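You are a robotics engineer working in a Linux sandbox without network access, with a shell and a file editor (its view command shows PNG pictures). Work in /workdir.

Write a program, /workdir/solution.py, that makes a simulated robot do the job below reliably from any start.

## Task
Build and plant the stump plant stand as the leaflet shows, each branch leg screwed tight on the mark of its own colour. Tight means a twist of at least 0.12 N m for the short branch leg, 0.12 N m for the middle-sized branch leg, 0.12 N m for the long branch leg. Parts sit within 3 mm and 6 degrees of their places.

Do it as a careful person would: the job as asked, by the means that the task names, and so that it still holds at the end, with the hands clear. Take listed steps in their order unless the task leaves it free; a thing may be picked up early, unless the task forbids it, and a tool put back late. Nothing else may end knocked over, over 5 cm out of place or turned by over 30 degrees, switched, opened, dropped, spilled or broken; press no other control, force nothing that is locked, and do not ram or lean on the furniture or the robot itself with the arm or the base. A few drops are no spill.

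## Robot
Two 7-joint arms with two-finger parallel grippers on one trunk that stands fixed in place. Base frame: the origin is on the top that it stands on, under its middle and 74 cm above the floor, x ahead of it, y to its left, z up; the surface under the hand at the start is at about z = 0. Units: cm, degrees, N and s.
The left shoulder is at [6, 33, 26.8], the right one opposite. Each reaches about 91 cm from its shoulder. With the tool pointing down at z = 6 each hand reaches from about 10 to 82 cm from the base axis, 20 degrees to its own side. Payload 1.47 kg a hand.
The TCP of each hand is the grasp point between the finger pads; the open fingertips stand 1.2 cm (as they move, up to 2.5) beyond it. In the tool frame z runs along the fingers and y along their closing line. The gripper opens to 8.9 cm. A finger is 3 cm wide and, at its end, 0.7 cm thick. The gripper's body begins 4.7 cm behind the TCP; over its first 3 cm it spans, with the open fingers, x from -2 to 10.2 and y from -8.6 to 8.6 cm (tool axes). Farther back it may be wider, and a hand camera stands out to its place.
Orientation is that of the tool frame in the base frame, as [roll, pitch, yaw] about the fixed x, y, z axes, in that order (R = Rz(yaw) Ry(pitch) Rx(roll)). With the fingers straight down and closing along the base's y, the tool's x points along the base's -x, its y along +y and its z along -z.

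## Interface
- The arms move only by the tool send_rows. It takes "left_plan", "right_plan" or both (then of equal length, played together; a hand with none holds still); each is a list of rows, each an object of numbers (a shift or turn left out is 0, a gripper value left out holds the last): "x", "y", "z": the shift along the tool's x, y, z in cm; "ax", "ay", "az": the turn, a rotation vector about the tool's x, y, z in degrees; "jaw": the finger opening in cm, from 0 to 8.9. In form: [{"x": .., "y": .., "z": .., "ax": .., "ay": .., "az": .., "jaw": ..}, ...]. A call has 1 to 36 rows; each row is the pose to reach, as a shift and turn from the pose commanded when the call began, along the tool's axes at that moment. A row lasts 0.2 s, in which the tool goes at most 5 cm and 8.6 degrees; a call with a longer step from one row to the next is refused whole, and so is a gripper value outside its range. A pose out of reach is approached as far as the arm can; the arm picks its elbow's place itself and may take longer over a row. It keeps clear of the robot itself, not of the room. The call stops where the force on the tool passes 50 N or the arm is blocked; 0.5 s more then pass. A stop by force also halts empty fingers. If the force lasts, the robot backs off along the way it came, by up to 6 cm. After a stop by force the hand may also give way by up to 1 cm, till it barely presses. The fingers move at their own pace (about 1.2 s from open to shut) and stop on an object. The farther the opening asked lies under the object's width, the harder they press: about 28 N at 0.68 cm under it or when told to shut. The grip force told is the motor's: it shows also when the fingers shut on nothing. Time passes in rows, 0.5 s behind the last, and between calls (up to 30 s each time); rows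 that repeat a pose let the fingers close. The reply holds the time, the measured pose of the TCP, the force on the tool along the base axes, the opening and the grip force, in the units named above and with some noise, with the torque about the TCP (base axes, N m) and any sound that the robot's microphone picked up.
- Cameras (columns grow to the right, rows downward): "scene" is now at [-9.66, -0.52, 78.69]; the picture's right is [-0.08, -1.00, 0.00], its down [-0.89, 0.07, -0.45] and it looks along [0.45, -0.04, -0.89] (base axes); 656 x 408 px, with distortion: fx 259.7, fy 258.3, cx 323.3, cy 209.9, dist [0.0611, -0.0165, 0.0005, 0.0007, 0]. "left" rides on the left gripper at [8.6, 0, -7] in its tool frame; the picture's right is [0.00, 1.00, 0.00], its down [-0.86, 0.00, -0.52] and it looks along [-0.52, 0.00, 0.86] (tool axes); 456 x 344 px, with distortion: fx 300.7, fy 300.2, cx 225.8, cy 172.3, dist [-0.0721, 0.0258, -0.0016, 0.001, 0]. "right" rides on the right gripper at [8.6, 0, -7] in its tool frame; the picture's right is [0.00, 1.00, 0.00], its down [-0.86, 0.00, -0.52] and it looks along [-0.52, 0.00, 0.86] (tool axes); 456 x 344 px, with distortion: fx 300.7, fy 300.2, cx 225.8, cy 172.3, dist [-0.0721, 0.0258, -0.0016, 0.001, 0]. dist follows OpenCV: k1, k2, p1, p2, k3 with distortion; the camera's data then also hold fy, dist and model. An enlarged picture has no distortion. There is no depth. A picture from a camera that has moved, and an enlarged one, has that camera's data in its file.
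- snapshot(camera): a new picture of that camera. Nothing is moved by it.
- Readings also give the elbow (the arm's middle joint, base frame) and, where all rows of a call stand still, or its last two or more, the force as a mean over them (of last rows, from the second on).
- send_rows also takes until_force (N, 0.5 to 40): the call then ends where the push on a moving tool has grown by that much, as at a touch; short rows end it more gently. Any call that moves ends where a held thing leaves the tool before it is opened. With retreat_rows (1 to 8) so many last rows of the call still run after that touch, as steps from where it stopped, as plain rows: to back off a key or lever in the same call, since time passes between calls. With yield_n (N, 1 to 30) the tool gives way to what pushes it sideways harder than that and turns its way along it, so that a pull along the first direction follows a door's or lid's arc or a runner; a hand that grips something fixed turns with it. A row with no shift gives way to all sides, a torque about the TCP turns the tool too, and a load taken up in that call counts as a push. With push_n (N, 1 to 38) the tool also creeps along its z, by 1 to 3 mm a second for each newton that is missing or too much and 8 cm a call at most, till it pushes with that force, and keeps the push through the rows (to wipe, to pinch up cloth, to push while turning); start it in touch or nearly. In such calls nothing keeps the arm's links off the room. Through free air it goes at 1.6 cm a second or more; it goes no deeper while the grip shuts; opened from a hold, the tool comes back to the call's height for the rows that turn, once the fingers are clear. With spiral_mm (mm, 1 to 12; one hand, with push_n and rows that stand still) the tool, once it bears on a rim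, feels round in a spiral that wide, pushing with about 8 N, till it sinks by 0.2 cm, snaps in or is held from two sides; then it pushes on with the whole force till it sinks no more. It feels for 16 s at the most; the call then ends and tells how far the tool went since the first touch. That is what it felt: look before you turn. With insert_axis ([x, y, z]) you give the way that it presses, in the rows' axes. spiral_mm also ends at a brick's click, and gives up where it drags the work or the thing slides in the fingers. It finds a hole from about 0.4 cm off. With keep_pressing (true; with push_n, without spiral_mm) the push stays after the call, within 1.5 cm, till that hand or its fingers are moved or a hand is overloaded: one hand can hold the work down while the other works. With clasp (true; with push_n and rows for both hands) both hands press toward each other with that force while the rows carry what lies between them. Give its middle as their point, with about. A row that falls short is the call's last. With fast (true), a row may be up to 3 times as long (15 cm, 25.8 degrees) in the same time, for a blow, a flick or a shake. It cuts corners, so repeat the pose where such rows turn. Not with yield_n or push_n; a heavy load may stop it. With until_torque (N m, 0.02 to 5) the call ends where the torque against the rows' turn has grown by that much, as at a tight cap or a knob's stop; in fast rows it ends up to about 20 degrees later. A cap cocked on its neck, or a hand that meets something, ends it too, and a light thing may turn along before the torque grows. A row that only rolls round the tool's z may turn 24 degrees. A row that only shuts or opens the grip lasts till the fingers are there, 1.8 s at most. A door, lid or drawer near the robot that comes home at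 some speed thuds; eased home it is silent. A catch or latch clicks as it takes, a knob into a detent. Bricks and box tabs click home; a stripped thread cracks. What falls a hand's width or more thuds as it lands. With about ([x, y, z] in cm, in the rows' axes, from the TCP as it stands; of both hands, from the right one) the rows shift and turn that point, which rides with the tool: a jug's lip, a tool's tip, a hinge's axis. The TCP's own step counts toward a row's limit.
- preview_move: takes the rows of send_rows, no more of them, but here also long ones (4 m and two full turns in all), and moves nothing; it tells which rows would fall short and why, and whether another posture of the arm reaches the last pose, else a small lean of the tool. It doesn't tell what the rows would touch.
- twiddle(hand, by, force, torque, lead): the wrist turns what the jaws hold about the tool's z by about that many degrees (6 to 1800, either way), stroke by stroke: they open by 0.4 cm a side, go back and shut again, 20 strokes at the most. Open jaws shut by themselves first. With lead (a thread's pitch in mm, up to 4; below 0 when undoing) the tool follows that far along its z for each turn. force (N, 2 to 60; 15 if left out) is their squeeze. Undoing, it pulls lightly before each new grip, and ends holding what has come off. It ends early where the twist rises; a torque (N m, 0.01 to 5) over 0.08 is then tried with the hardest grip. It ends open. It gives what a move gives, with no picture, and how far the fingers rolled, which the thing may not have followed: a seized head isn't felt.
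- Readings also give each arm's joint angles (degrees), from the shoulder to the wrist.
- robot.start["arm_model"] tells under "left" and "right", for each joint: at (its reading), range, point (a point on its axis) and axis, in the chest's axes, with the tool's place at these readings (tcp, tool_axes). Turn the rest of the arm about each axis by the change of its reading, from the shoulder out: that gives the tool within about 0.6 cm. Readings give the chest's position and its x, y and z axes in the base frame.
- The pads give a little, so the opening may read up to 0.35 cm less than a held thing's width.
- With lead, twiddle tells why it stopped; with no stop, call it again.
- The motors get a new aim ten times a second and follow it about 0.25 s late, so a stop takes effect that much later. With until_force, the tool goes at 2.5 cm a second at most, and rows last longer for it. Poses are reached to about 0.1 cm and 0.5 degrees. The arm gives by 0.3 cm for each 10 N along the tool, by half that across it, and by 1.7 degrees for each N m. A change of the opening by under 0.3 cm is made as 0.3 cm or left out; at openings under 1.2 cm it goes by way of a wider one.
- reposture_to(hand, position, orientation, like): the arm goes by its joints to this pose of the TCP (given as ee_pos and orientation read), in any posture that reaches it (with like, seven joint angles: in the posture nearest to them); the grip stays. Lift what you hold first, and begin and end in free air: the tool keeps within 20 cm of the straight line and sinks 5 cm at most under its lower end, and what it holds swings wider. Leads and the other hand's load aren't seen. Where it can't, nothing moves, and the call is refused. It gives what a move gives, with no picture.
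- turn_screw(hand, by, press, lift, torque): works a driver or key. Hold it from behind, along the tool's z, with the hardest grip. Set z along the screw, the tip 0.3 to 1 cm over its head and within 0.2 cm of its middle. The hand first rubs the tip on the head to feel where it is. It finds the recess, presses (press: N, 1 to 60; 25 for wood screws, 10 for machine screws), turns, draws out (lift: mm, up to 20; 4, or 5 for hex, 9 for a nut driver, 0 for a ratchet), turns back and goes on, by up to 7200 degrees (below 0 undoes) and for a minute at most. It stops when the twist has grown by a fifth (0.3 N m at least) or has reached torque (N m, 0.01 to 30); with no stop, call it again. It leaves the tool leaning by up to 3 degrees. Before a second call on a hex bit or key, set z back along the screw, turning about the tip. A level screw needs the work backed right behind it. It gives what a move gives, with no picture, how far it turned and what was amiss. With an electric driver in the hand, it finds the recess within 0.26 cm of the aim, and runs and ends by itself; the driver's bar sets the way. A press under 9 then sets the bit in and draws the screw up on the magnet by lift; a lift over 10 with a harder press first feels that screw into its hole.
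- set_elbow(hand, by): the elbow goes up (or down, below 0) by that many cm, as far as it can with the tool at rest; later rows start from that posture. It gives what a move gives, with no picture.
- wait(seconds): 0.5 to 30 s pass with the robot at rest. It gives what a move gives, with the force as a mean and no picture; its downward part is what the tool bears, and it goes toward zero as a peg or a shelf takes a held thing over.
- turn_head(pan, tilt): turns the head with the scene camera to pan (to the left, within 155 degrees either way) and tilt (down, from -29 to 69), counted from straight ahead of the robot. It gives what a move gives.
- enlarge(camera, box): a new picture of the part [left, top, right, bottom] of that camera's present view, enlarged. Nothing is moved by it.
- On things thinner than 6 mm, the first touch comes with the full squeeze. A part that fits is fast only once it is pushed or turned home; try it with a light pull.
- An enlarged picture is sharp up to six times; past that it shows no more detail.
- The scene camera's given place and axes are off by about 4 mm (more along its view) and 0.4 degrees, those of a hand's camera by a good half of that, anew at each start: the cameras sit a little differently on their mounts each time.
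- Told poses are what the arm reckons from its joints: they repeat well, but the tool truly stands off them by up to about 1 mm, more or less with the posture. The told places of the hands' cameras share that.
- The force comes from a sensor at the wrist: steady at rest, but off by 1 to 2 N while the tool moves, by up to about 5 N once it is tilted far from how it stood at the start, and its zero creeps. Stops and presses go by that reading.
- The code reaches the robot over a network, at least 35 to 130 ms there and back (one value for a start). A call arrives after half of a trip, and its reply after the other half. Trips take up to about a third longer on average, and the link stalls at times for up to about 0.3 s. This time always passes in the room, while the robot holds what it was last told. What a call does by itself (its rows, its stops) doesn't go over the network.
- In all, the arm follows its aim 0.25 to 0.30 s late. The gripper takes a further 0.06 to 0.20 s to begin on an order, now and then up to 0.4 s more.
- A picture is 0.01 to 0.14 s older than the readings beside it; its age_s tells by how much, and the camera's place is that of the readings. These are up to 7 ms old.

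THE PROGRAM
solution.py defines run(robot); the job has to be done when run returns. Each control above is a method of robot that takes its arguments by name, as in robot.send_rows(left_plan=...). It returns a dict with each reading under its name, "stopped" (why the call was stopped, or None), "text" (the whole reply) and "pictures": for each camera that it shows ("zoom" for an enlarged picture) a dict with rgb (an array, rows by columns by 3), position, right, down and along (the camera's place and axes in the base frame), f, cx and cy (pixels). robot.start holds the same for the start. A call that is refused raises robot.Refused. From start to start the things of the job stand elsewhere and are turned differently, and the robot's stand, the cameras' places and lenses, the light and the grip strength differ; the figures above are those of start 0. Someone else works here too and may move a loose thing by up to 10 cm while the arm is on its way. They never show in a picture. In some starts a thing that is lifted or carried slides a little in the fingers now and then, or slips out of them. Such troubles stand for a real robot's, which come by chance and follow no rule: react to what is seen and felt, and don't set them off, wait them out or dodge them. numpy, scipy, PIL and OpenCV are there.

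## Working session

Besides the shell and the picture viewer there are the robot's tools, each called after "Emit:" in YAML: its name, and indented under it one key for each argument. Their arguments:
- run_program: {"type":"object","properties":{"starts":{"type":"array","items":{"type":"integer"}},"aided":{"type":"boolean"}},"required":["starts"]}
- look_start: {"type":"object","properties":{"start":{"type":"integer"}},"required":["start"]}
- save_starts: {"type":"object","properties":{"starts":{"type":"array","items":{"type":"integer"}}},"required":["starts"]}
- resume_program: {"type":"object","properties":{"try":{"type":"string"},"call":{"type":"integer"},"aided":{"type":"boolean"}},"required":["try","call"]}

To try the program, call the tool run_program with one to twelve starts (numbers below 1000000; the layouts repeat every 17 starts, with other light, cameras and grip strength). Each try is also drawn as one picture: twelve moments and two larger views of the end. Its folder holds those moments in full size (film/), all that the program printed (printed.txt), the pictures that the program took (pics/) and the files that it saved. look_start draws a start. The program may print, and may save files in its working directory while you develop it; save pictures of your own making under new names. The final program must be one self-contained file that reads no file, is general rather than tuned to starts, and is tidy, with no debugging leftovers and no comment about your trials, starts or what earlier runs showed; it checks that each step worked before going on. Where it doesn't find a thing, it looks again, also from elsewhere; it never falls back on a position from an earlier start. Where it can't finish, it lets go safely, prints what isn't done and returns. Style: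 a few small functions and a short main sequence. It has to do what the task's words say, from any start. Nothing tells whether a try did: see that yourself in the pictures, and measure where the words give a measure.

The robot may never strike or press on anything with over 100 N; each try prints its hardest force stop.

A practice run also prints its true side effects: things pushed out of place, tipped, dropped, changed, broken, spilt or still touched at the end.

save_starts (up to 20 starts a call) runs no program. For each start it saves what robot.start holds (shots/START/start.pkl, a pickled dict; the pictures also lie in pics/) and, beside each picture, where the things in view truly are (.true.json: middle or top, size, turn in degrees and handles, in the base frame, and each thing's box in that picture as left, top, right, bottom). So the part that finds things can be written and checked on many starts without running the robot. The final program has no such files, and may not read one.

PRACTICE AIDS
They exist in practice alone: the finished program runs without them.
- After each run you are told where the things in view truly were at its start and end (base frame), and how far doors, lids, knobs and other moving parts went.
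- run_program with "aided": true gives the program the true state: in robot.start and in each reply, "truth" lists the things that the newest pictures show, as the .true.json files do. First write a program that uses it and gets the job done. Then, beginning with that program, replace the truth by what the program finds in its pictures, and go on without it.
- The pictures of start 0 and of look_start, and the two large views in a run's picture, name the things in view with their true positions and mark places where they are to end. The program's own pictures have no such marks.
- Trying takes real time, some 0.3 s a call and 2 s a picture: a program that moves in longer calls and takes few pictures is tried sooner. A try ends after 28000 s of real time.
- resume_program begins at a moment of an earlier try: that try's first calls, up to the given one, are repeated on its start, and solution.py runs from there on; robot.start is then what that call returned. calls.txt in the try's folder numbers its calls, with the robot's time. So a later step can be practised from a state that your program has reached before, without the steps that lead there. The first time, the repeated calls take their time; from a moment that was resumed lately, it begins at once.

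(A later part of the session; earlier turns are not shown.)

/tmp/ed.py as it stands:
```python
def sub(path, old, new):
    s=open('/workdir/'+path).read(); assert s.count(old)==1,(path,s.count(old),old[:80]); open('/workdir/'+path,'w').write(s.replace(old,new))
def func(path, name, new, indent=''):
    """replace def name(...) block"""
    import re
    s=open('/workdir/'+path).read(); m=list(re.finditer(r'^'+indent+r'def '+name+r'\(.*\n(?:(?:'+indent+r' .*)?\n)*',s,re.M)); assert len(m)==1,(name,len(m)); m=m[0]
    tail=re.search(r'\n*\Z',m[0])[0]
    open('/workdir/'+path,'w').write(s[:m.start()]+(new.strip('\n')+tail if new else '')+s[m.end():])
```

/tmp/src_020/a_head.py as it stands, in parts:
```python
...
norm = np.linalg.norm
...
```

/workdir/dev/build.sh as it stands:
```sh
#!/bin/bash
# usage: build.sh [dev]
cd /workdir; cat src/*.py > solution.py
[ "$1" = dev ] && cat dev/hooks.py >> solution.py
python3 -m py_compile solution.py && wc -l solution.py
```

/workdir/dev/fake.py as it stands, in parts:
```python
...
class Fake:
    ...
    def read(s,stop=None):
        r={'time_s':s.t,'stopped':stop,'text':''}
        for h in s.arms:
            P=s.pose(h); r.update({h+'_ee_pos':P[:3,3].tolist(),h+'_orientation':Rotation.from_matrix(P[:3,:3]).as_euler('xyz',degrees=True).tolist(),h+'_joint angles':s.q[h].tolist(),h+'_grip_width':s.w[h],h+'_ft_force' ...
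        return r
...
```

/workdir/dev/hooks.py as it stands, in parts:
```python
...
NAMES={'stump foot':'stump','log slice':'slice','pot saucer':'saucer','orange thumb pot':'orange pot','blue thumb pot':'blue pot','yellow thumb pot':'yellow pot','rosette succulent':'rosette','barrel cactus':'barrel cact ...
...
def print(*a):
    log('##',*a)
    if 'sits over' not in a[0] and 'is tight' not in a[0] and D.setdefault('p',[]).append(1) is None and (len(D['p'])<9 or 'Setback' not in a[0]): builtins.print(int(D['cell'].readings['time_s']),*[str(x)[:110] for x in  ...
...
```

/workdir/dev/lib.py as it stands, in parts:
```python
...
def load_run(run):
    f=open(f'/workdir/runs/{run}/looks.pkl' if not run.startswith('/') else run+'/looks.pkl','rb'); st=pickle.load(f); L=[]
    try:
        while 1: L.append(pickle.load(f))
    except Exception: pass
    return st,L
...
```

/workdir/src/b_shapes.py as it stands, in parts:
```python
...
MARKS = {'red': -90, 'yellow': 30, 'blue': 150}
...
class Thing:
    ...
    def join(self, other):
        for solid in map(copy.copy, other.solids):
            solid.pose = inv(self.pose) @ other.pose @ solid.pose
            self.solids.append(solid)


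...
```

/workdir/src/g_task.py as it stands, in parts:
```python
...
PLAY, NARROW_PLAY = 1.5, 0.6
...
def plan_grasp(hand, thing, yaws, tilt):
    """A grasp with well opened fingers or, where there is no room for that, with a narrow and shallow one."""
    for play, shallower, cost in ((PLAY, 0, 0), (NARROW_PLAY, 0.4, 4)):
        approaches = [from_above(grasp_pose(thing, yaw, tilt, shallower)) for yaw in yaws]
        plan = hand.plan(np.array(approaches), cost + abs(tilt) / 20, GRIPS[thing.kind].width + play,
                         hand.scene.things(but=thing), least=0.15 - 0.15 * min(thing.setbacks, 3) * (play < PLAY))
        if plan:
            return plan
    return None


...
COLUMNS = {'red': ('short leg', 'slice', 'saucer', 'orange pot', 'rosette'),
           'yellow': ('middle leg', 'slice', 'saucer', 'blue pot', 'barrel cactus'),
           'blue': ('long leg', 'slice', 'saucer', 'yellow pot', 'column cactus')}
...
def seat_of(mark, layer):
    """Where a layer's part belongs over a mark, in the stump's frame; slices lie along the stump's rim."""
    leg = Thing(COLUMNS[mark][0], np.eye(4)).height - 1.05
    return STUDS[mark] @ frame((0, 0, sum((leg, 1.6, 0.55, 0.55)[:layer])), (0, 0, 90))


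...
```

```bash
cd /workdir; cat /tmp/f1.txt | tail -5; grep -v "route\|look \|twist_felt\|wrist_room" /tmp/fake/15/log.txt | tail -12 | cut -c1-170; grep -B6 "REFUSED\|swing" /tmp/fake/4/log.txt | cut -c1-150 | head -20; awk '$1>655 && $1<670' /tmp/fake/4/log.txt | cut -c1-150
```

```text
hits [(664, 'reach')]
== 6
805 The stand is built and planted.
real 76 cpu 184
hits []
 444.6 pick_up -> w 5.8
 446.8 load moved [-0.0, 0.0, 0.01] [-0.05, -0.1] d 0.01 w 5.8 err [9.41, 11.47, 7.0] lean 0/0 dyaw 68.0
 453.0 touch_down -> 0.0 off [0.0, -0.0] [0.0, 0.0, 0.0]
 455.6 release -> slice 0.60 [16,-11] tilt 20
 455.6 pick_up slice 0.78 [36,-9] left cost 0.8 tilt -0 w 7.3
 457.8  scrutinise -> slice 0.94 [36,-9] err [0.01, -0.01, -0.0] lean 0/0 dyaw -0.2 hole 0.98
 466.2  close_on -> seeming [-0.03, -0.0, 0.05] [0.19, -0.23] err [0.01, -0.01, -0.0] lean 0/0 dyaw -0.2
 467.4 pick_up -> w 5.8
 467.4 mount left red 1
 469.6  load moved [-0.01, -0.0, -0.0] [-0.19, -0.04] d 0.01 w 5.8 err [18.94, -8.3, 15.05] lean 0/0 dyaw 18.8
 469.6  locate_stand -> True [26.9, -33.48, -129.19] err [-0.0, 0.02, 0.0] lean 0/0 dyaw -0.2
 476.8  touch_down -> -0.0 off [0.0, 0.0] [0.0, 0.0, 0.0]
 661.0 touch_down -> 0.0 off [-0.0, 0.0] [0.0, 0.0, 0.0]
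 663.6 release -> orange pot 0.60 [70,-16] tilt -20
 663.6 pick_up orange pot 0.60 [70,-16] right cost 0.9 tilt -0 w 6.2
 663.6  route left 0 vias [30.0, -3.0, 0.0, 31.0, 0.0, 5.0, -3.0]
 668.0  route right 0 vias [15.0, 44.0, 0.0, 72.0, -0.0, 64.0, -15.0]
```

```bash
cd /workdir; python3 - <<'E'
exec(open('/tmp/ed.py').read())
sub('src/g_task.py',"(NARROW_PLAY, 0.4, 4))","(NARROW_PLAY, 0.4 * (abs(tilt) < 10), 4))")
E
dev/build.sh dev; rm -rf /tmp/src_021; cp -r src /tmp/src_021
```

```text
1948 solution.py
```

Emit:
run_program:
  starts: [17,19,22,25,27,32,28,29,30,31,33,18]
  aided: true

```text
start 17: the program ran to its end; ended at 950 s after 643 calls; force stops 0; side effects: none; picture: runs/021_start17/film.png
truly, at the start (base frame, cm): stump foot middle [30.9, -17.6, 2.9], turned 38.0 degrees; log slice middle [13.6, 9.3, 1.0], turned 37.0 degrees; pot saucer middle [42.2, -27.9, 0.8], turned -34.0 degrees; orange thumb pot middle [65.6, -31.0, 2.1], turned 32.0 degrees; log slice middle [6.8, -10.2, 1.0], turned 103.0 degrees; pot saucer middle [50.2, -36.5, 0.8], turned -17.0 degrees; blue thumb pot middle [53.6, -28.2, 2.1], turned -59.0 degrees; barrel cactus middle [41.9, -44.9, 3.2], turned -132.0 degrees; log slice middle [21.5, -2.3, 1.0], turned 143.0 degrees; pot saucer middle [69.4, -16.0, 0.8], turned -72.0 degrees; yellow thumb pot middle [61.6, -39.6, 2.1], turned 119.0 degrees; column cactus middle [50.7, -46.3, 4.0], turned 58.0 degrees; short branch leg middle [24.6, 2.6, 1.1], turned -139.0 degrees; middle-sized branch leg middle [21.8, 14.7, 1.1], turned -20.0 degrees; long branch leg middle [25.7, 9.7, 5.9], turned -39.0 degrees; plant stand leaflet middle [52.5, 6.3, 13.3], turned -43.0 degrees
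truly, at the end (base frame, cm): stump foot middle [30.9, -17.6, 2.9], turned 39.0 degrees; log slice middle [34.1, -21.4, 9.0], turned 38.0 degrees; pot saucer middle [26.1, -18.3, 15.6], turned -39.0 degrees; orange thumb pot middle [34.4, -21.3, 12.2], turned 102.0 degrees; rosette succulent middle [34.5, -21.2, 13.6], turned -122.0 degrees; log slice middle [32.7, -12.9, 11.6], turned 159.0 degrees; pot saucer middle [34.2, -21.4, 10.4], turned -23.0 degrees; blue thumb pot middle [32.8, -12.7, 14.8], turned -95.0 degrees; barrel cactus middle [32.8, -12.6, 16.5], turned -77.0 degrees; log slice middle [26.0, -18.4, 14.2], turned 99.0 degrees; pot saucer middle [32.8, -12.8, 13.0], turned -63.0 degrees; yellow thumb pot middle [26.1, -18.2, 17.4], turned 160.0 degrees; column cactus middle [26.1, -18.2, 19.9], turned 113.0 degrees; long branch leg middle [26.0, -18.4, 9.7], turned 32.0 degrees
950 The stand is built and planted.
real 1634 cpu 122

start 19: the program ran to its end; ended at 1043 s after 682 calls; force stops 0; side effects: none; picture: runs/021_start19/film.png
truly, at the start (base frame, cm): stump foot middle [28.1, -27.1, 2.9], turned -129.0 degrees; log slice middle [10.0, -21.2, 1.0], turned -138.0 degrees; pot saucer middle [39.3, -13.8, 0.8], turned -44.0 degrees; orange thumb pot middle [49.2, -26.2, 2.1], turned 116.0 degrees; rosette succulent middle [51.9, -53.3, 2.9], turned 3.0 degrees; log slice middle [3.0, -11.3, 1.0], turned 38.0 degrees; pot saucer middle [44.5, -34.2, 0.8], turned -79.0 degrees; blue thumb pot middle [47.7, -16.5, 2.1], turned 50.0 degrees; barrel cactus middle [29.5, -47.7, 3.2], turned -11.0 degrees; log slice middle [22.7, -3.9, 1.0], turned -9.0 degrees; pot saucer middle [52.6, -41.5, 0.8], turned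 -130.0 degrees; yellow thumb pot middle [64.6, -27.5, 2.1], turned -10.0 degrees; column cactus middle [75.1, -31.2, 4.0], turned -153.0 degrees; short branch leg middle [36.7, -7.2, 1.1], turned 142.0 degrees; middle-sized branch leg middle [13.3, 10.3, 1.1], turned -150.0 degrees; long branch leg middle [24.8, 7.5, 5.9], turned -42.0 degrees
truly, at the end (base frame, cm): stump foot middle [28.1, -27.1, 2.9], turned -129.0 degrees; log slice middle [27.3, -32.1, 11.6], turned 171.0 degrees; pot saucer middle [32.9, -25.3, 15.6], turned -128.0 degrees; orange thumb pot middle [24.3, -24.0, 12.2], turned 153.0 degrees; rosette succulent middle [24.3, -23.9, 13.6], turned 53.0 degrees; log slice middle [32.8, -25.3, 14.2], turned 110.0 degrees; pot saucer middle [27.4, -32.0, 13.0], turned 63.0 degrees; blue thumb pot middle [27.4, -32.1, 14.8], turned -4.0 degrees; barrel cactus middle [27.5, -32.1, 16.5], turned 25.0 degrees; log slice middle [24.3, -24.0, 9.0], turned -129.0 degrees; pot saucer middle [24.2, -24.0, 10.4], turned -169.0 degrees; yellow thumb pot middle [32.8, -25.2, 17.4], turned 11.0 degrees; column cactus middle [32.9, -25.3, 19.9], turned -132.0 degrees; short branch leg middle [24.2, -24.0, 7.1], turned -129.0 degrees; middle-sized branch leg middle [27.4, -32.1, 8.4], turned 4.0 degrees; long branch leg middle [32.8, -25.3, 9.7], turned -96.0 degrees
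246 Setback: the fingers missed the middle leg.
1043 The stand is built and planted.
real 1740 cpu 152

start 22: the program ran to its end; ended at 1038 s after 662 calls; force stops 0; side effects: none; picture: runs/021_start22/film.png
truly, at the start (base frame, cm): stump foot middle [27.3, -11.8, 2.9], turned -93.0 degrees; log slice middle [34.8, 5.1, 1.0], turned 6.0 degrees; pot saucer middle [27.7, -28.9, 0.8], turned 15.0 degrees; orange thumb pot middle [54.8, -41.6, 2.1], turned 70.0 degrees; rosette succulent middle [42.4, -15.5, 2.9], turned -64.0 degrees; log slice middle [22.9, 22.5, 1.0], turned 17.0 degrees; pot saucer middle [24.8, -39.8, 0.8], turned -132.0 degrees; blue thumb pot middle [46.2, -43.4, 2.1], turned 159.0 degrees; log slice middle [34.6, 19.0, 1.0], turned -40.0 degrees; pot saucer middle [37.7, -31.0, 0.8], turned -78.0 degrees; yellow thumb pot middle [43.6, -23.0, 2.1], turned 123.0 degrees; column cactus middle [41.6, -5.2, 4.0], turned 16.0 degrees; short branch leg middle [32.6, 27.1, 1.1], turned 172.0 degrees; middle-sized branch leg middle [21.0, 13.8, 1.1], turned -154.0 degrees; long branch leg middle [45.6, 23.7, 5.9], turned -86.0 degrees; plant stand leaflet middle [61.6, -6.8, 13.3], turned -90.0 degrees
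truly, at the end (base frame, cm): stump foot middle [27.3, -11.8, 2.9], turned -94.0 degrees; log slice middle [29.6, -16.3, 11.6], turned 25.0 degrees; pot saucer middle [30.1, -7.7, 15.6], turned 26.0 degrees; orange thumb pot middle [22.6, -11.4, 12.2], turned 82.0 degrees; rosette succulent middle [22.6, -11.5, 13.6], turned -36.0 degrees; log slice middle [30.1, -7.6, 14.2], turned -35.0 degrees; pot saucer middle [22.4, -11.5, 10.4], turned 14.0 degrees; blue thumb pot middle [29.7, -16.2, 14.8], turned 170.0 degrees; barrel cactus middle [29.8, -16.1, 16.5], turned 100.0 degrees; log slice middle [22.3, -11.5, 9.0], turned -94.0 degrees; pot saucer middle [29.7, -16.2, 13.0], turned 99.0 degrees; yellow thumb pot middle [30.1, -7.5, 17.4], turned 165.0 degrees; column cactus middle [30.1, -7.5, 19.9], turned 28.0 degrees; middle-sized branch leg middle [29.6, -16.3, 8.4], turned 32.0 degrees; long branch leg middle [30.1, -7.6, 9.7], turned -130.0 degrees
112 Setback: the fingers missed the short leg.
1038 The stand is built and planted.
real 1641 cpu 120

start 25: the program ran to its end; ended at 1047 s after 680 calls; force stops 0; side effects: none; picture: runs/021_start25/film.png
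truly, at the start (base frame, cm): stump foot middle [38.1, 3.7, 2.9], turned -176.0 degrees; log slice middle [58.1, 4.5, 1.0], turned -148.0 degrees; pot saucer middle [4.3, 15.9, 0.8], turned 178.0 degrees; orange thumb pot middle [16.6, 14.6, 2.1], turned 85.0 degrees; rosette succulent middle [39.0, -10.8, 2.9], turned -91.0 degrees; log slice middle [74.7, 1.8, 1.0], turned -70.0 degrees; pot saucer middle [3.7, -18.8, 0.8], turned 96.0 degrees; blue thumb pot middle [18.7, -3.6, 2.1], turned 141.0 degrees; barrel cactus middle [32.4, -12.4, 3.2], turned -68.0 degrees; log slice middle [71.3, -22.5, 1.0], turned 150.0 degrees; pot saucer middle [11.9, -12.7, 0.8], turned 94.0 degrees; yellow thumb pot middle [10.1, 6.3, 2.1], turned -12.0 degrees; column cactus middle [10.9, -22.4, 4.0], turned -90.0 degrees; short branch leg middle [56.7, -11.9, 1.1], turned 169.0 degrees; middle-sized branch leg middle [21.4, -18.7, 1.1], turned 81.0 degrees; long branch leg middle [61.0, -17.1, 5.9], turned -177.0 degrees
truly, at the end (base frame, cm): stump foot middle [37.7, 3.3, 2.9], turned 179.0 degrees; log slice middle [42.0, 0.7, 14.2], turned -120.0 degrees; pot saucer middle [33.3, 0.8, 13.0], turned -17.0 degrees; orange thumb pot middle [37.8, 8.4, 12.2], turned -36.0 degrees; rosette succulent middle [37.9, 8.4, 13.6], turned -77.0 degrees; log slice middle [33.3, 0.9, 11.6], turned -57.0 degrees; pot saucer middle [37.8, 8.4, 10.4], turned 139.0 degrees; blue thumb pot middle [33.3, 0.8, 14.8], turned 65.0 degrees; barrel cactus middle [33.3, 0.8, 16.5], turned -54.0 degrees; log slice middle [37.8, 8.3, 9.0], turned 179.0 degrees; pot saucer middle [42.0, 0.7, 15.6], turned -162.0 degrees; yellow thumb pot middle [42.0, 0.7, 17.4], turned -58.0 degrees; column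 cactus middle [42.0, 0.7, 19.9], turned -86.0 degrees; short branch leg middle [37.8, 8.3, 7.1], turned 146.0 degrees; middle-sized branch leg middle [33.3, 0.9, 8.4], turned -144.0 degrees; long branch leg middle [42.0, 0.7, 9.7], turned -147.0 degrees
1047 The stand is built and planted.
real 1732 cpu 104

start 27: the program ran to its end; ended at 1217 s after 812 calls; force stops 0; side effects: none; picture: runs/021_start27/film.png
truly, at the start (base frame, cm): stump foot middle [39.5, -7.2, 2.9], turned -93.0 degrees; log slice middle [58.3, 13.5, 1.0], turned -135.0 degrees; pot saucer middle [73.8, -7.8, 0.8], turned -174.0 degrees; orange thumb pot middle [74.3, 30.3, 2.1], turned -19.0 degrees; rosette succulent middle [55.9, 1.8, 2.9], turned -46.0 degrees; log slice middle [7.8, 11.9, 1.0], turned 163.0 degrees; pot saucer middle [67.2, 1.2, 0.8], turned 112.0 degrees; blue thumb pot middle [60.6, -10.2, 2.1], turned 9.0 degrees; barrel cactus middle [80.4, -3.0, 3.2], turned 80.0 degrees; log slice middle [21.0, -16.7, 1.0], turned -100.0 degrees; pot saucer middle [70.3, 9.9, 0.8], turned 70.0 degrees; yellow thumb pot middle [79.3, 4.7, 2.1], turned 109.0 degrees; column cactus middle [68.4, 17.9, 4.0], turned -170.0 degrees; short branch leg middle [17.3, 2.2, 1.1], turned 82.0 degrees; middle-sized branch leg middle [30.0, 15.5, 2.3], turned -23.0 degrees; long branch leg middle [24.4, 17.5, 5.9], turned 4.0 degrees
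truly, at the end (base frame, cm): stump foot middle [39.4, -7.3, 2.9], turned -94.0 degrees; log slice middle [34.4, -6.9, 9.0], turned -95.0 degrees; pot saucer middle [34.4, -7.0, 10.4], turned -106.0 degrees; orange thumb pot middle [34.4, -7.2, 12.2], turned -49.0 degrees; rosette succulent middle [34.4, -7.3, 13.6], turned -35.0 degrees; log slice middle [42.2, -3.1, 14.2], turned -34.0 degrees; pot saucer middle [41.6, -11.8, 13.0], turned 63.0 degrees; blue thumb pot middle [41.5, -11.9, 14.8], turned 34.0 degrees; barrel cactus middle [41.4, -11.9, 16.5], turned 90.0 degrees; log slice middle [41.6, -11.8, 11.6], turned -155.0 degrees; pot saucer middle [42.3, -3.2, 15.6], turned -23.0 degrees; yellow thumb pot middle [42.3, -3.2, 17.4], turned 124.0 degrees; column cactus middle [42.3, -3.3, 19.9], turned 155.0 degrees; middle-sized branch leg middle [41.6, -11.8, 8.4], turned -13.0 degrees; long branch leg middle [42.2, -3.1, 9.7], turned -30.0 degrees
527 Setback: the slice does not sit in its place.
590 Setback: the slice did not find its seat.
619 Setback: the slice did not find its seat.
646 Setback: the slice did not find its seat.
713 Setback: the slice does not sit in its place.
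1216 The stand is built and planted.
real 1967 cpu 160

start 32: the program ran to its end; ended at 1248 s after 898 calls; force stops 0; side effects: none; picture: runs/021_start32/film.png
truly, at the start (base frame, cm): stump foot middle [26.9, -33.5, 2.9], turned -129.0 degrees; log slice middle [46.8, -28.8, 1.0], turned -85.0 degrees; pot saucer middle [47.5, -39.1, 0.8], turned -44.0 degrees; orange thumb pot middle [27.2, -58.5, 2.1], turned -151.0 degrees; rosette succulent middle [41.0, -52.6, 2.9], turned -26.0 degrees; log slice middle [6.0, -19.7, 1.0], turned -148.0 degrees; blue thumb pot middle [50.7, -62.6, 2.1], turned 52.0 degrees; log slice middle [35.9, -8.8, 1.0], turned 35.0 degrees; pot saucer middle [38.7, -60.1, 0.8], turned 106.0 degrees; yellow thumb pot middle [53.0, -72.9, 2.1], turned 132.0 degrees; column cactus middle [42.3, -72.1, 4.0], turned -137.0 degrees; short branch leg middle [26.2, -7.9, 1.1], turned -166.0 degrees; middle-sized branch leg middle [44.6, 0.7, 1.1], turned -167.0 degrees; long branch leg middle [47.0, -6.9, 5.9], turned -90.0 degrees; peg strip middle [47.0, -12.9, 1.1], turned -90.0 degrees; plant stand leaflet middle [62.4, -34.4, 13.3], turned -90.0 degrees
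truly, at the end (base frame, cm): stump foot middle [26.7, -33.3, 2.9], turned -130.0 degrees; log slice middle [22.9, -30.0, 9.0], turned -131.0 degrees; pot saucer middle [31.4, -31.6, 15.6], turned 50.0 degrees; orange thumb pot middle [23.0, -30.3, 12.2], turned -72.0 degrees; rosette succulent middle [23.0, -30.3, 13.6], turned -11.0 degrees; log slice middle [31.4, -31.6, 14.2], turned 110.0 degrees; pot saucer middle [25.9, -38.2, 13.0], turned -142.0 degrees; blue thumb pot middle [25.9, -38.1, 14.8], turned 42.0 degrees; barrel cactus middle [25.9, -38.2, 16.5], turned -33.0 degrees; log slice middle [25.8, -38.2, 11.6], turned -11.0 degrees; pot saucer middle [22.9, -30.1, 10.4], turned 64.0 degrees; yellow thumb pot middle [31.5, -31.6, 17.4], turned 179.0 degrees; column cactus middle [31.5, -31.6, 19.9], turned -83.0 degrees; middle-sized branch leg middle [25.8, -38.2, 8.4], turned 47.0 degrees; long branch leg middle [31.4, -31.6, 9.7], turned -129.0 degrees
740 Setback: the fingers did not get down to the slice.
822 Setback: the slice slipped out of the fingers.
1111 Setback: the fingers missed the rosette.
1248 The stand is built and planted.
real 1924 cpu 141

start 28: the program ran to its end; ended at 1103 s after 757 calls; force stops 0; side effects: none; picture: runs/021_start28/film.png
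truly, at the start (base frame, cm): stump foot middle [22.4, -18.3, 2.9], turned -84.0 degrees; log slice middle [13.9, -0.9, 1.0], turned 36.0 degrees; pot saucer middle [39.8, -21.7, 0.8], turned -146.0 degrees; orange thumb pot middle [19.2, -34.6, 2.1], turned -117.0 degrees; rosette succulent middle [43.2, -46.8, 2.9], turned 9.0 degrees; log slice middle [22.8, 11.4, 1.0], turned 65.0 degrees; barrel cactus middle [34.3, -49.3, 3.2], turned 48.0 degrees; log slice middle [33.1, 1.1, 1.0], turned -95.0 degrees; yellow thumb pot middle [26.9, -44.1, 2.1], turned -1.0 degrees; column cactus middle [36.1, -34.1, 4.0], turned 54.0 degrees; short branch leg middle [44.3, -8.5, 1.1], turned 171.0 degrees; middle-sized branch leg middle [38.5, -28.9, 1.1], turned 65.0 degrees; long branch leg middle [42.5, 11.4, 5.9], turned -95.0 degrees; plant stand leaflet middle [58.0, -19.5, 13.3], turned -90.0 degrees; peg strip middle [42.0, 5.4, 1.1], turned -95.0 degrees
truly, at the end (base frame, cm): stump foot middle [22.6, -18.1, 2.9], turned -83.0 degrees; log slice middle [17.7, -18.7, 9.0], turned -84.0 degrees; pot saucer middle [17.7, -18.7, 10.4], turned 160.0 degrees; orange thumb pot middle [17.6, -18.6, 12.2], turned -125.0 degrees; rosette succulent middle [17.5, -18.6, 13.6], turned 77.0 degrees; log slice middle [25.6, -22.1, 11.6], turned 37.0 degrees; pot saucer middle [24.5, -13.4, 15.6], turned -79.0 degrees; blue thumb pot middle [25.9, -22.0, 14.8], turned -5.0 degrees; barrel cactus middle [25.9, -21.9, 16.5], turned 101.0 degrees; log slice middle [24.6, -13.5, 14.2], turned -23.0 degrees; pot saucer middle [25.7, -22.1, 13.0], turned -126.0 degrees; yellow thumb pot middle [24.6, -13.3, 17.4], turned 66.0 degrees; column cactus middle [24.6, -13.3, 19.9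], turned 92.0 degrees; short branch leg middle [17.6, -18.7, 7.1], turned 116.0 degrees; middle-sized branch leg middle [25.6, -22.1, 8.4], turned 57.0 degrees; long branch leg middle [24.6, -13.5, 9.7], turned -130.0 degrees
609 Setback: the slice did not find its seat.
786 Setback: the fingers did not get down to the blue pot.
833 Setback: the fingers did not get down to the blue pot.
859 Setback: no hand can get at the blue pot.
1103 The stand is built and planted.
real 1843 cpu 123

start 29: the program ran to its end; ended at 1318 s after 880 calls; force stops 0; side effects: none; picture: runs/021_start29/film.png
truly, at the start (base frame, cm): stump foot middle [43.8, 4.7, 2.9], turned 90.0 degrees; log slice middle [30.6, -12.3, 1.0], turned 93.0 degrees; pot saucer middle [75.4, -21.1, 0.8], turned -56.0 degrees; orange thumb pot middle [82.6, 7.5, 2.1], turned -173.0 degrees; rosette succulent middle [56.5, 11.1, 2.9], turned 6.0 degrees; log slice middle [18.9, -8.5, 1.0], turned -126.0 degrees; pot saucer middle [72.2, 24.3, 0.8], turned -114.0 degrees; blue thumb pot middle [73.1, -1.2, 2.1], turned 32.0 degrees; barrel cactus middle [69.2, 7.1, 3.2], turned -4.0 degrees; log slice middle [7.1, 20.3, 1.0], turned -103.0 degrees; pot saucer middle [55.1, -18.7, 0.8], turned -135.0 degrees; yellow thumb pot middle [68.4, 14.0, 2.1], turned -85.0 degrees; column cactus middle [52.0, -10.8, 4.0], turned 33.0 degrees; short branch leg middle [45.7, 19.4, 1.1], turned 114.0 degrees; middle-sized branch leg middle [9.7, 12.6, 1.1], turned 148.0 degrees; long branch leg middle [18.3, 17.1, 5.9], turned -18.0 degrees
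truly, at the end (base frame, cm): stump foot middle [43.8, 4.5, 2.9], turned 90.0 degrees; log slice middle [48.8, 4.5, 9.0], turned 90.0 degrees; pot saucer middle [41.4, 0.2, 15.6], turned 121.0 degrees; orange thumb pot middle [49.1, 4.6, 12.2], turned -141.0 degrees; rosette succulent middle [49.1, 4.6, 13.6], turned -8.0 degrees; log slice middle [41.3, 8.8, 11.6], turned -150.0 degrees; pot saucer middle [48.9, 4.6, 10.4], turned 161.0 degrees; blue thumb pot middle [41.4, 8.9, 14.8], turned -12.0 degrees; barrel cactus middle [41.5, 8.9, 16.5], turned -19.0 degrees; log slice middle [41.3, 0.2, 14.2], turned 151.0 degrees; pot saucer middle [41.3, 8.8, 13.0], turned -179.0 degrees; yellow thumb pot middle [41.5, 0.2, 17.4], turned -115.0 degrees; column cactus middle [41.5, 0.2, 19.9], turned 33.0 degrees; short branch leg middle [48.8, 4.5, 7.1], turned -47.0 degrees; middle-sized branch leg middle [41.3, 8.8, 8.4], turned -9.0 degrees; long branch leg middle [41.3, 0.2, 9.7], turned -47.0 degrees
691 Setback: the fingers missed the slice.
866 Setback: the saucer did not find its seat.
892 Setback: the saucer did not find its seat.
919 Setback: the saucer did not find its seat.
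1317 The stand is built and planted.
real 2063 cpu 144

start 30: the program ran to its end; ended at 2637 s after 1680 calls; force stops 0; side effects: none; picture: runs/021_start30/film.png
truly, at the start (base frame, cm): stump foot middle [42.2, -7.9, 2.9], turned 20.0 degrees; log slice middle [10.3, 8.9, 1.0], turned -172.0 degrees; pot saucer middle [63.1, -17.7, 0.8], turned -9.0 degrees; orange thumb pot middle [84.9, -1.5, 2.1], turned -22.0 degrees; rosette succulent middle [77.8, -4.6, 2.9], turned 172.0 degrees; log slice middle [9.0, -11.8, 1.0], turned -24.0 degrees; pot saucer middle [61.3, -9.9, 0.8], turned -176.0 degrees; blue thumb pot middle [44.6, 17.5, 2.1], turned -98.0 degrees; barrel cactus middle [63.1, 12.4, 3.2], turned 9.0 degrees; log slice middle [21.0, 3.6, 1.0], turned -10.0 degrees; pot saucer middle [73.8, 26.9, 0.8], turned 118.0 degrees; yellow thumb pot middle [69.5, -0.8, 2.1], turned -57.0 degrees; column cactus middle [58.7, 1.2, 4.0], turned -106.0 degrees; short branch leg middle [39.3, 10.7, 1.1], turned -81.0 degrees; middle-sized branch leg middle [22.8, -4.5, 1.1], turned 26.0 degrees; long branch leg middle [19.6, 16.6, 5.9], turned -4.0 degrees
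truly, at the end (base frame, cm): stump foot middle [42.1, -8.0, 2.9], turned 19.0 degrees; log slice middle [43.8, -12.7, 9.0], turned -161.0 degrees; pot saucer middle [37.1, -7.0, 15.6], turned -50.0 degrees; orange thumb pot middle [44.0, -12.7, 12.2], turned -54.0 degrees; rosette succulent middle [44.1, -12.7, 13.6], turned 175.0 degrees; log slice middle [37.2, -7.0, 14.2], turned 79.0 degrees; pot saucer middle [43.8, -12.7, 10.4], turned 99.0 degrees; blue thumb pot middle [45.2, -4.1, 14.8], turned -48.0 degrees; barrel cactus middle [45.3, -4.1, 16.5], turned -16.0 degrees; log slice middle [45.3, -4.2, 11.6], turned -41.0 degrees; pot saucer middle [45.3, -4.2, 13.0], turned -164.0 degrees; yellow thumb pot middle [37.1, -7.1, 17.4], turned -38.0 degrees; column cactus middle [37.1, -7.1, 19.9], turned -131.0 degrees; short branch leg middle [43.7, -12.7, 7.1], turned 119.0 degrees; long branch leg middle [37.2, -7.0, 9.7], turned -45.0 degrees
775 Setback: stopped (left hand): the arm was blocked (arm near the other arm); the commanded pose is now the meas
1107 Setback: the orange pot is nowhere to be seen.
1480 Setback: the orange pot is nowhere to be seen.
1777 Setback: stopped (left hand): the arm was blocked (arm near the robot's body); the commanded pose is now the m
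2000 Setback: stopped (left hand): the arm was blocked (arm near the other arm); the commanded pose is now the meas
2297 Setback: the orange pot is nowhere to be seen.
2376 Setback: the fingers missed the orange pot.
2636 The stand is built and planted.
real 3829 cpu 469

start 31: the program ran to its end; ended at 1024 s after 657 calls; force stops 0; side effects: none; picture: runs/021_start31/film.png
truly, at the start (base frame, cm): stump foot middle [32.4, -22.6, 2.9], turned 56.0 degrees; log slice middle [28.5, -3.8, 1.0], turned 38.0 degrees; pot saucer middle [41.7, -35.9, 0.8], turned 104.0 degrees; orange thumb pot middle [69.3, -34.4, 2.1], turned 5.0 degrees; rosette succulent middle [50.5, -44.6, 2.9], turned -3.0 degrees; log slice middle [10.8, -16.8, 1.0], turned 77.0 degrees; pot saucer middle [75.4, -13.3, 0.8], turned 22.0 degrees; blue thumb pot middle [52.8, -28.2, 2.1], turned -51.0 degrees; barrel cactus middle [56.6, -21.1, 3.2], turned 25.0 degrees; log slice middle [23.3, 11.1, 1.0], turned 141.0 degrees; pot saucer middle [64.2, -41.1, 0.8], turned -163.0 degrees; yellow thumb pot middle [51.6, -13.3, 2.1], turned 153.0 degrees; column cactus middle [40.8, -2.2, 4.0], turned 111.0 degrees; short branch leg middle [34.4, 20.0, 1.1], turned -141.0 degrees; middle-sized branch leg middle [16.8, 3.0, 1.1], turned 58.0 degrees; long branch leg middle [31.0, 14.2, 5.9], turned -45.0 degrees
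truly, at the end (base frame, cm): stump foot middle [32.2, -22.6, 2.9], turned 55.0 degrees; log slice middle [36.4, -25.4, 9.0], turned -136.0 degrees; pot saucer middle [36.4, -25.5, 10.4], turned 10.0 degrees; orange thumb pot middle [36.3, -25.7, 12.2], turned 60.0 degrees; rosette succulent middle [36.3, -25.7, 13.6], turned 21.0 degrees; log slice middle [27.8, -24.7, 14.2], turned -65.0 degrees; pot saucer middle [27.8, -24.6, 15.6], turned 33.0 degrees; blue thumb pot middle [32.8, -17.5, 14.8], turned -57.0 degrees; barrel cactus middle [32.9, -17.5, 16.5], turned 35.0 degrees; log slice middle [32.7, -17.6, 11.6], turned 176.0 degrees; pot saucer middle [32.8, -17.5, 13.0], turned -18.0 degrees; yellow thumb pot middle [27.8, -24.7, 17.4], turned 149.0 degrees; column cactus middle [27.8, -24.7, 19.9], turned 90.0 degrees; short branch leg middle [36.4, -25.4, 7.1], turned -177.0 degrees; middle-sized branch leg middle [32.7, -17.6, 8.4], turned -25.0 degrees; long branch leg middle [27.7, -24.7, 9.7], turned -20.0 degrees
700 Setback: the saucer did not find its seat.
1023 The stand is built and planted.
real 1695 cpu 122

start 33: the program ran to its end; ended at 1138 s after 750 calls; force stops 0; side effects: none; picture: runs/021_start33/film.png
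truly, at the start (base frame, cm): stump foot middle [28.0, -29.6, 2.9], turned -51.0 degrees; log slice middle [10.1, -21.6, 1.0], turned -82.0 degrees; pot saucer middle [48.5, -17.6, 0.8], turned 30.0 degrees; orange thumb pot middle [62.5, -40.5, 2.1], turned -166.0 degrees; rosette succulent middle [48.5, -31.0, 2.9], turned 84.0 degrees; log slice middle [7.2, -8.7, 1.0], turned 50.0 degrees; pot saucer middle [70.5, -34.4, 0.8], turned -178.0 degrees; blue thumb pot middle [67.7, -23.9, 2.1], turned 110.0 degrees; barrel cactus middle [30.9, -50.3, 3.2], turned -133.0 degrees; log slice middle [36.5, -11.9, 1.0], turned -68.0 degrees; pot saucer middle [42.5, -52.2, 0.8], turned 93.0 degrees; yellow thumb pot middle [41.9, -21.8, 2.1], turned 126.0 degrees; column cactus middle [41.9, -41.1, 4.0], turned -8.0 degrees; short branch leg middle [20.6, 12.0, 1.1], turned 112.0 degrees; middle-sized branch leg middle [10.3, 7.8, 1.1], turned 103.0 degrees; long branch leg middle [16.3, 1.4, 5.9], turned -24.0 degrees
truly, at the end (base frame, cm): stump foot middle [28.0, -29.1, 2.9], turned -51.0 degrees; log slice middle [32.7, -30.9, 11.6], turned -115.0 degrees; pot saucer middle [27.3, -24.1, 15.6], turned 174.0 degrees; orange thumb pot middle [24.1, -32.2, 12.2], turned 63.0 degrees; rosette succulent middle [24.2, -32.2, 13.6], turned 79.0 degrees; log slice middle [27.2, -24.1, 14.2], turned -173.0 degrees; pot saucer middle [32.8, -30.8, 13.0], turned 161.0 degrees; blue thumb pot middle [32.8, -30.8, 14.8], turned 104.0 degrees; barrel cactus middle [32.9, -30.7, 16.5], turned -94.0 degrees; log slice middle [24.1, -32.3, 9.0], turned 132.0 degrees; pot saucer middle [24.1, -32.3, 10.4], turned 177.0 degrees; yellow thumb pot middle [27.3, -23.9, 17.4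], turned 135.0 degrees; column cactus middle [27.4, -23.9, 19.9], turned 32.0 degrees; long branch leg middle [27.2, -24.1, 9.7], turned -166.0 degrees
274 Setback: the middle leg slipped out of the fingers.
723 Setback: no hand can get at the slice.
1138 The stand is built and planted.
real 1839 cpu 168

start 18: the program ran to its end; ended at 1058 s after 698 calls; force stops 0; side effects: none; picture: runs/021_start18/film.png
truly, at the start (base frame, cm): stump foot middle [35.4, -17.3, 2.9], turned -22.0 degrees; log slice middle [27.9, 2.8, 1.0], turned -10.0 degrees; pot saucer middle [46.7, -1.2, 0.8], turned 66.0 degrees; orange thumb pot middle [56.5, -31.3, 2.1], turned -128.0 degrees; rosette succulent middle [54.5, -24.0, 2.9], turned 57.0 degrees; log slice middle [8.3, -19.6, 1.0], turned 111.0 degrees; pot saucer middle [65.0, -23.4, 0.8], turned 174.0 degrees; blue thumb pot middle [53.8, -52.3, 2.1], turned -86.0 degrees; barrel cactus middle [48.1, -32.5, 3.2], turned 165.0 degrees; log slice middle [15.8, 13.1, 1.0], turned 69.0 degrees; pot saucer middle [76.5, -31.9, 0.8], turned -138.0 degrees; yellow thumb pot middle [66.4, -38.2, 2.1], turned -78.0 degrees; column cactus middle [57.8, -15.3, 4.0], turned -28.0 degrees; short branch leg middle [40.3, 3.6, 2.3], turned -143.0 degrees; middle-sized branch leg middle [37.7, 16.0, 1.1], turned -152.0 degrees; long branch leg middle [31.0, 14.2, 5.9], turned -45.0 degrees
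truly, at the end (base frame, cm): stump foot middle [35.2, -17.2, 2.9], turned -23.0 degrees; log slice middle [40.1, -16.5, 11.6], turned -83.0 degrees; pot saucer middle [40.1, -16.4, 13.0], turned -32.0 degrees; orange thumb pot middle [33.2, -21.9, 12.2], turned -15.0 degrees; rosette succulent middle [33.3, -22.0, 13.6], turned 66.0 degrees; log slice middle [32.1, -13.2, 14.2], turned 38.0 degrees; pot saucer middle [32.1, -13.1, 15.6], turned -40.0 degrees; blue thumb pot middle [40.3, -16.5, 14.8], turned -3.0 degrees; barrel cactus middle [40.3, -16.5, 16.5], turned -172.0 degrees; log slice middle [33.3, -21.8, 9.0], turned 156.0 degrees; pot saucer middle [33.3, -21.7, 10.4], turned -115.0 degrees; yellow thumb pot middle [32.1, -13.1, 17.4], turned -40.0 degrees; column cactus middle [32.2, -13.1, 19.9], turned -5.0 degrees; short branch leg middle [33.2, -21.8, 7.1], turned 22.0 degrees; middle-sized branch leg middle [40.1, -16.5, 8.4], turned -41.0 degrees; long branch leg middle [32.1, -13.2, 9.7], turned -132.0 degrees
631 Setback: the slice did not find its seat.
654 Setback: the slice did not find its seat.
1057 The stand is built and planted.
real 1742 cpu 151
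```

```bash
cd /workdir; cat > dev/score.py <<'E'
exec(open('/workdir/dev/lib.py').read())
# per column: where each layer ended against the leg; and the pot just after it was let go
A={k:[] for k in ('slice','saucer','pot0','pot','potrel','plant','plantrel','yaw')}
for d in sorted(glob.glob('/workdir/runs/%s_*'%sys.argv[1])):
    st,L=load_run(d); out=[]
    for mark,col in COLUMNS.items():
        pos={}
        for r in L:
            if r['stump'] is None: continue
            for l in range(5):
                if (mark,l) in r['mounted']:
                    g=(r['stump']@seat_of(mark,l))[:3,3]; T=r['readings'].get('truth') or []
                    c=[t for t in T if NAMES.get(t['name'])==col[l] and norm(np.array(t['centre'][:2])-g[:2])<1 and t['centre'][2]>g[2]]
                    S=[t for t in T if t['name']=='stump foot']
                    if S: last=S[0]
                    if c:
                        pos[l]=np.array(c[0]['centre'][:2])
                        if l==3 and (mark,4) not in r['mounted']: pos['p0']=pos[l]
                        if l==1: pos['yaw']=(c[0]['yaw']-last['yaw']-MARKS[mark]-90+90)%180-90
        if not all(k in pos for k in (1,2,3,4)): out.append('incomplete'); continue
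        ref=pos[1]; v=dict(slice=norm(pos[1]-pos.get(0,ref)),saucer=norm(pos[2]-ref),pot0=norm(pos.get('p0',pos[3])-ref),pot=norm(pos[3]-ref),potrel=norm(pos[3]-pos[2]),plant=norm(pos[4]-ref),plantrel=norm(pos[4]-pos[3]),yaw=abs(pos['yaw']))
        for k in v: A[k].append(v[k])
        out.append('sau %.2f pot %.2f>%.2f pl %.2f y%d'%(v['saucer'],v['pot0'],v['pot'],v['plant'],v['yaw']))
    print(d.split('start')[-1],' | '.join(out))
for k in A: print(k,np.percentile(A[k],[50,90,100]).round(2),end='; ')
E
python3 dev/score.py 021; echo; for s in 27 29 31 32; do grep -A12 "close_on.*" runs/021_start$s/log.txt | grep -B4 -A8 "mount .* red 3" | grep "close_on\|load moved\|locate_stand\|touch_down\| seat" | tail -6 | cut -c8-150 | sed 's/, /,/g;s/  */ /g'; echo; done
```

```text
17 sau 0.10 pot 0.14>0.32 pl 0.45 y1 | sau 0.14 pot 0.22>0.22 pl 0.32 y0 | sau 0.14 pot 0.10>0.22 pl 0.22 y0
18 sau 0.10 pot 0.10>0.14 pl 0.20 y1 | sau 0.10 pot 0.10>0.20 pl 0.20 y0 | sau 0.10 pot 0.10>0.10 pl 0.14 y1
19 sau 0.10 pot 0.00>0.00 pl 0.10 y0 | sau 0.14 pot 0.10>0.10 pl 0.20 y0 | sau 0.10 pot 0.00>0.10 pl 0.10 y1
22 sau 0.10 pot 0.14>0.32 pl 0.30 y0 | sau 0.14 pot 0.14>0.14 pl 0.28 y1 | sau 0.10 pot 0.10>0.10 pl 0.10 y1
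25 sau 0.10 pot 0.00>0.10 pl 0.14 y0 | sau 0.10 pot 0.10>0.10 pl 0.10 y4 | sau 0.00 pot 0.10>0.00 pl 0.00 y1
27 sau 0.10 pot 0.00>0.30 pl 0.40 y1 | sau 0.00 pot 0.14>0.14 pl 0.22 y1 | sau 0.14 pot 0.14>0.14 pl 0.22 y0
28 sau 0.00 pot 0.10>0.14 pl 0.22 y1 | sau 0.10 pot 0.32>0.32 pl 0.36 y0 | sau 0.14 pot 0.20>0.20 pl 0.20 y0
29 sau 0.14 pot 0.20>0.32 pl 0.32 y0 | sau 0.00 pot 0.14>0.14 pl 0.22 y0 | sau 0.10 pot 0.10>0.20 pl 0.20 y1
30 sau 0.00 pot 0.22>0.20 pl 0.30 y0 | sau 0.00 pot 0.14>0.14 pl 0.10 y0 | sau 0.10 pot 0.14>0.14 pl 0.14 y0
31 sau 0.10 pot 0.10>0.32 pl 0.32 y11 | sau 0.14 pot 0.14>0.14 pl 0.22 y1 | sau 0.10 pot 0.00>0.00 pl 0.00 y0
32 sau 0.10 pot 0.10>0.32 pl 0.32 y1 | sau 0.10 pot 0.14>0.14 pl 0.10 y1 | sau 0.00 pot 0.20>0.10 pl 0.10 y0
33 sau 0.00 pot 0.00>0.10 pl 0.14 y3 | sau 0.14 pot 0.14>0.14 pl 0.28 y4 | sau 0.10 pot 0.14>0.22 pl 0.28 y2
slice [0.   0.1  0.14]; saucer [0.1  0.14 0.14]; pot0 [0.12 0.2  0.32]; pot [0.14 0.32 0.32]; potrel [0.12 0.22 0.22]; plant [0.21 0.32 0.45]; plantrel [0.1  0.14 0.14]; yaw [ 1.   2.5 11. ]; 
 close_on -> seeming [-0.12,0.02,0.17] [1.29,-0.0] err [0.03,-0.01,-0.02] lean 0/0
 load moved [-0.01,0.05,0.06] [-0.15,0.0] d 0.08 w 4.64 err [0.01,-0.02,-0.02] lean 0/0
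 locate_stand -> True [39.37,-7.37,-94.2] err [-0.03,-0.07,0.0] lean 0/0 dyaw -0.2
 touch_down -> -0.02 off [0.01,0.01] [-0.1,0.4,0.8]
 seat red 3 True trust 0.82 [0.04,0.04,-0.0] err [0.02,-0.14,0.05] lean 0/0

 close_on -> seeming [-0.21,-0.02,0.18] [1.57,-0.0] err [0.06,-0.01,-0.02] lean 0/0
 load moved [0.02,-0.03,0.04] [0.07,0.0] d 0.05 w 4.67 err [0.08,-0.07,0.05] lean 0/0
 locate_stand -> True [43.8,4.6,90.46] err [0.0,0.1,0.0] lean 0/0 dyaw 0.5
 touch_down -> 0.01 off [0.07,0.04] [-0.1,0.3,0.2]
 seat red 3 True trust 0.8 [0.14,0.01,0.0] err [0.01,0.08,0.05] lean 0/0

 close_on -> seeming [-0.07,0.01,0.15] [1.21,-0.0] err [0.02,0.03,-0.05] lean 0/0
 load moved [0.05,-0.03,0.02] [0.28,-0.0] d 0.06 w 4.77 err [-0.06,0.04,-0.03] lean 0/0
 locate_stand -> True [32.27,-22.52,54.73] err [0.07,0.08,0.0] lean 0/0 dyaw -0.3
 touch_down -> -0.03 off [0.01,0.0] [-0.7,0.2,0.6]
 seat red 3 True trust 0.74 [0.06,0.03,0.0] err [-0.02,0.14,0.05] lean 0/0

 close_on -> seeming [-0.06,0.03,0.19] [0.97,0.0] err [0.04,0.06,0.05] lean 0/0
 load moved [0.04,-0.02,0.03] [0.11,0.0] d 0.05 w 4.79 err [-0.02,-0.0,0.07] lean 0/0
 locate_stand -> True [26.68,-33.18,-129.44] err [-0.02,0.12,0.0] lean 0/0 dyaw 0.6
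 touch_down -> 0.06 off [0.02,0.01] [-0.6,-0.2,0.6]
 seat red 3 True trust 0.84 [-0.02,0.02,0.0] err [0.01,0.01,0.05] lean 0/0
```

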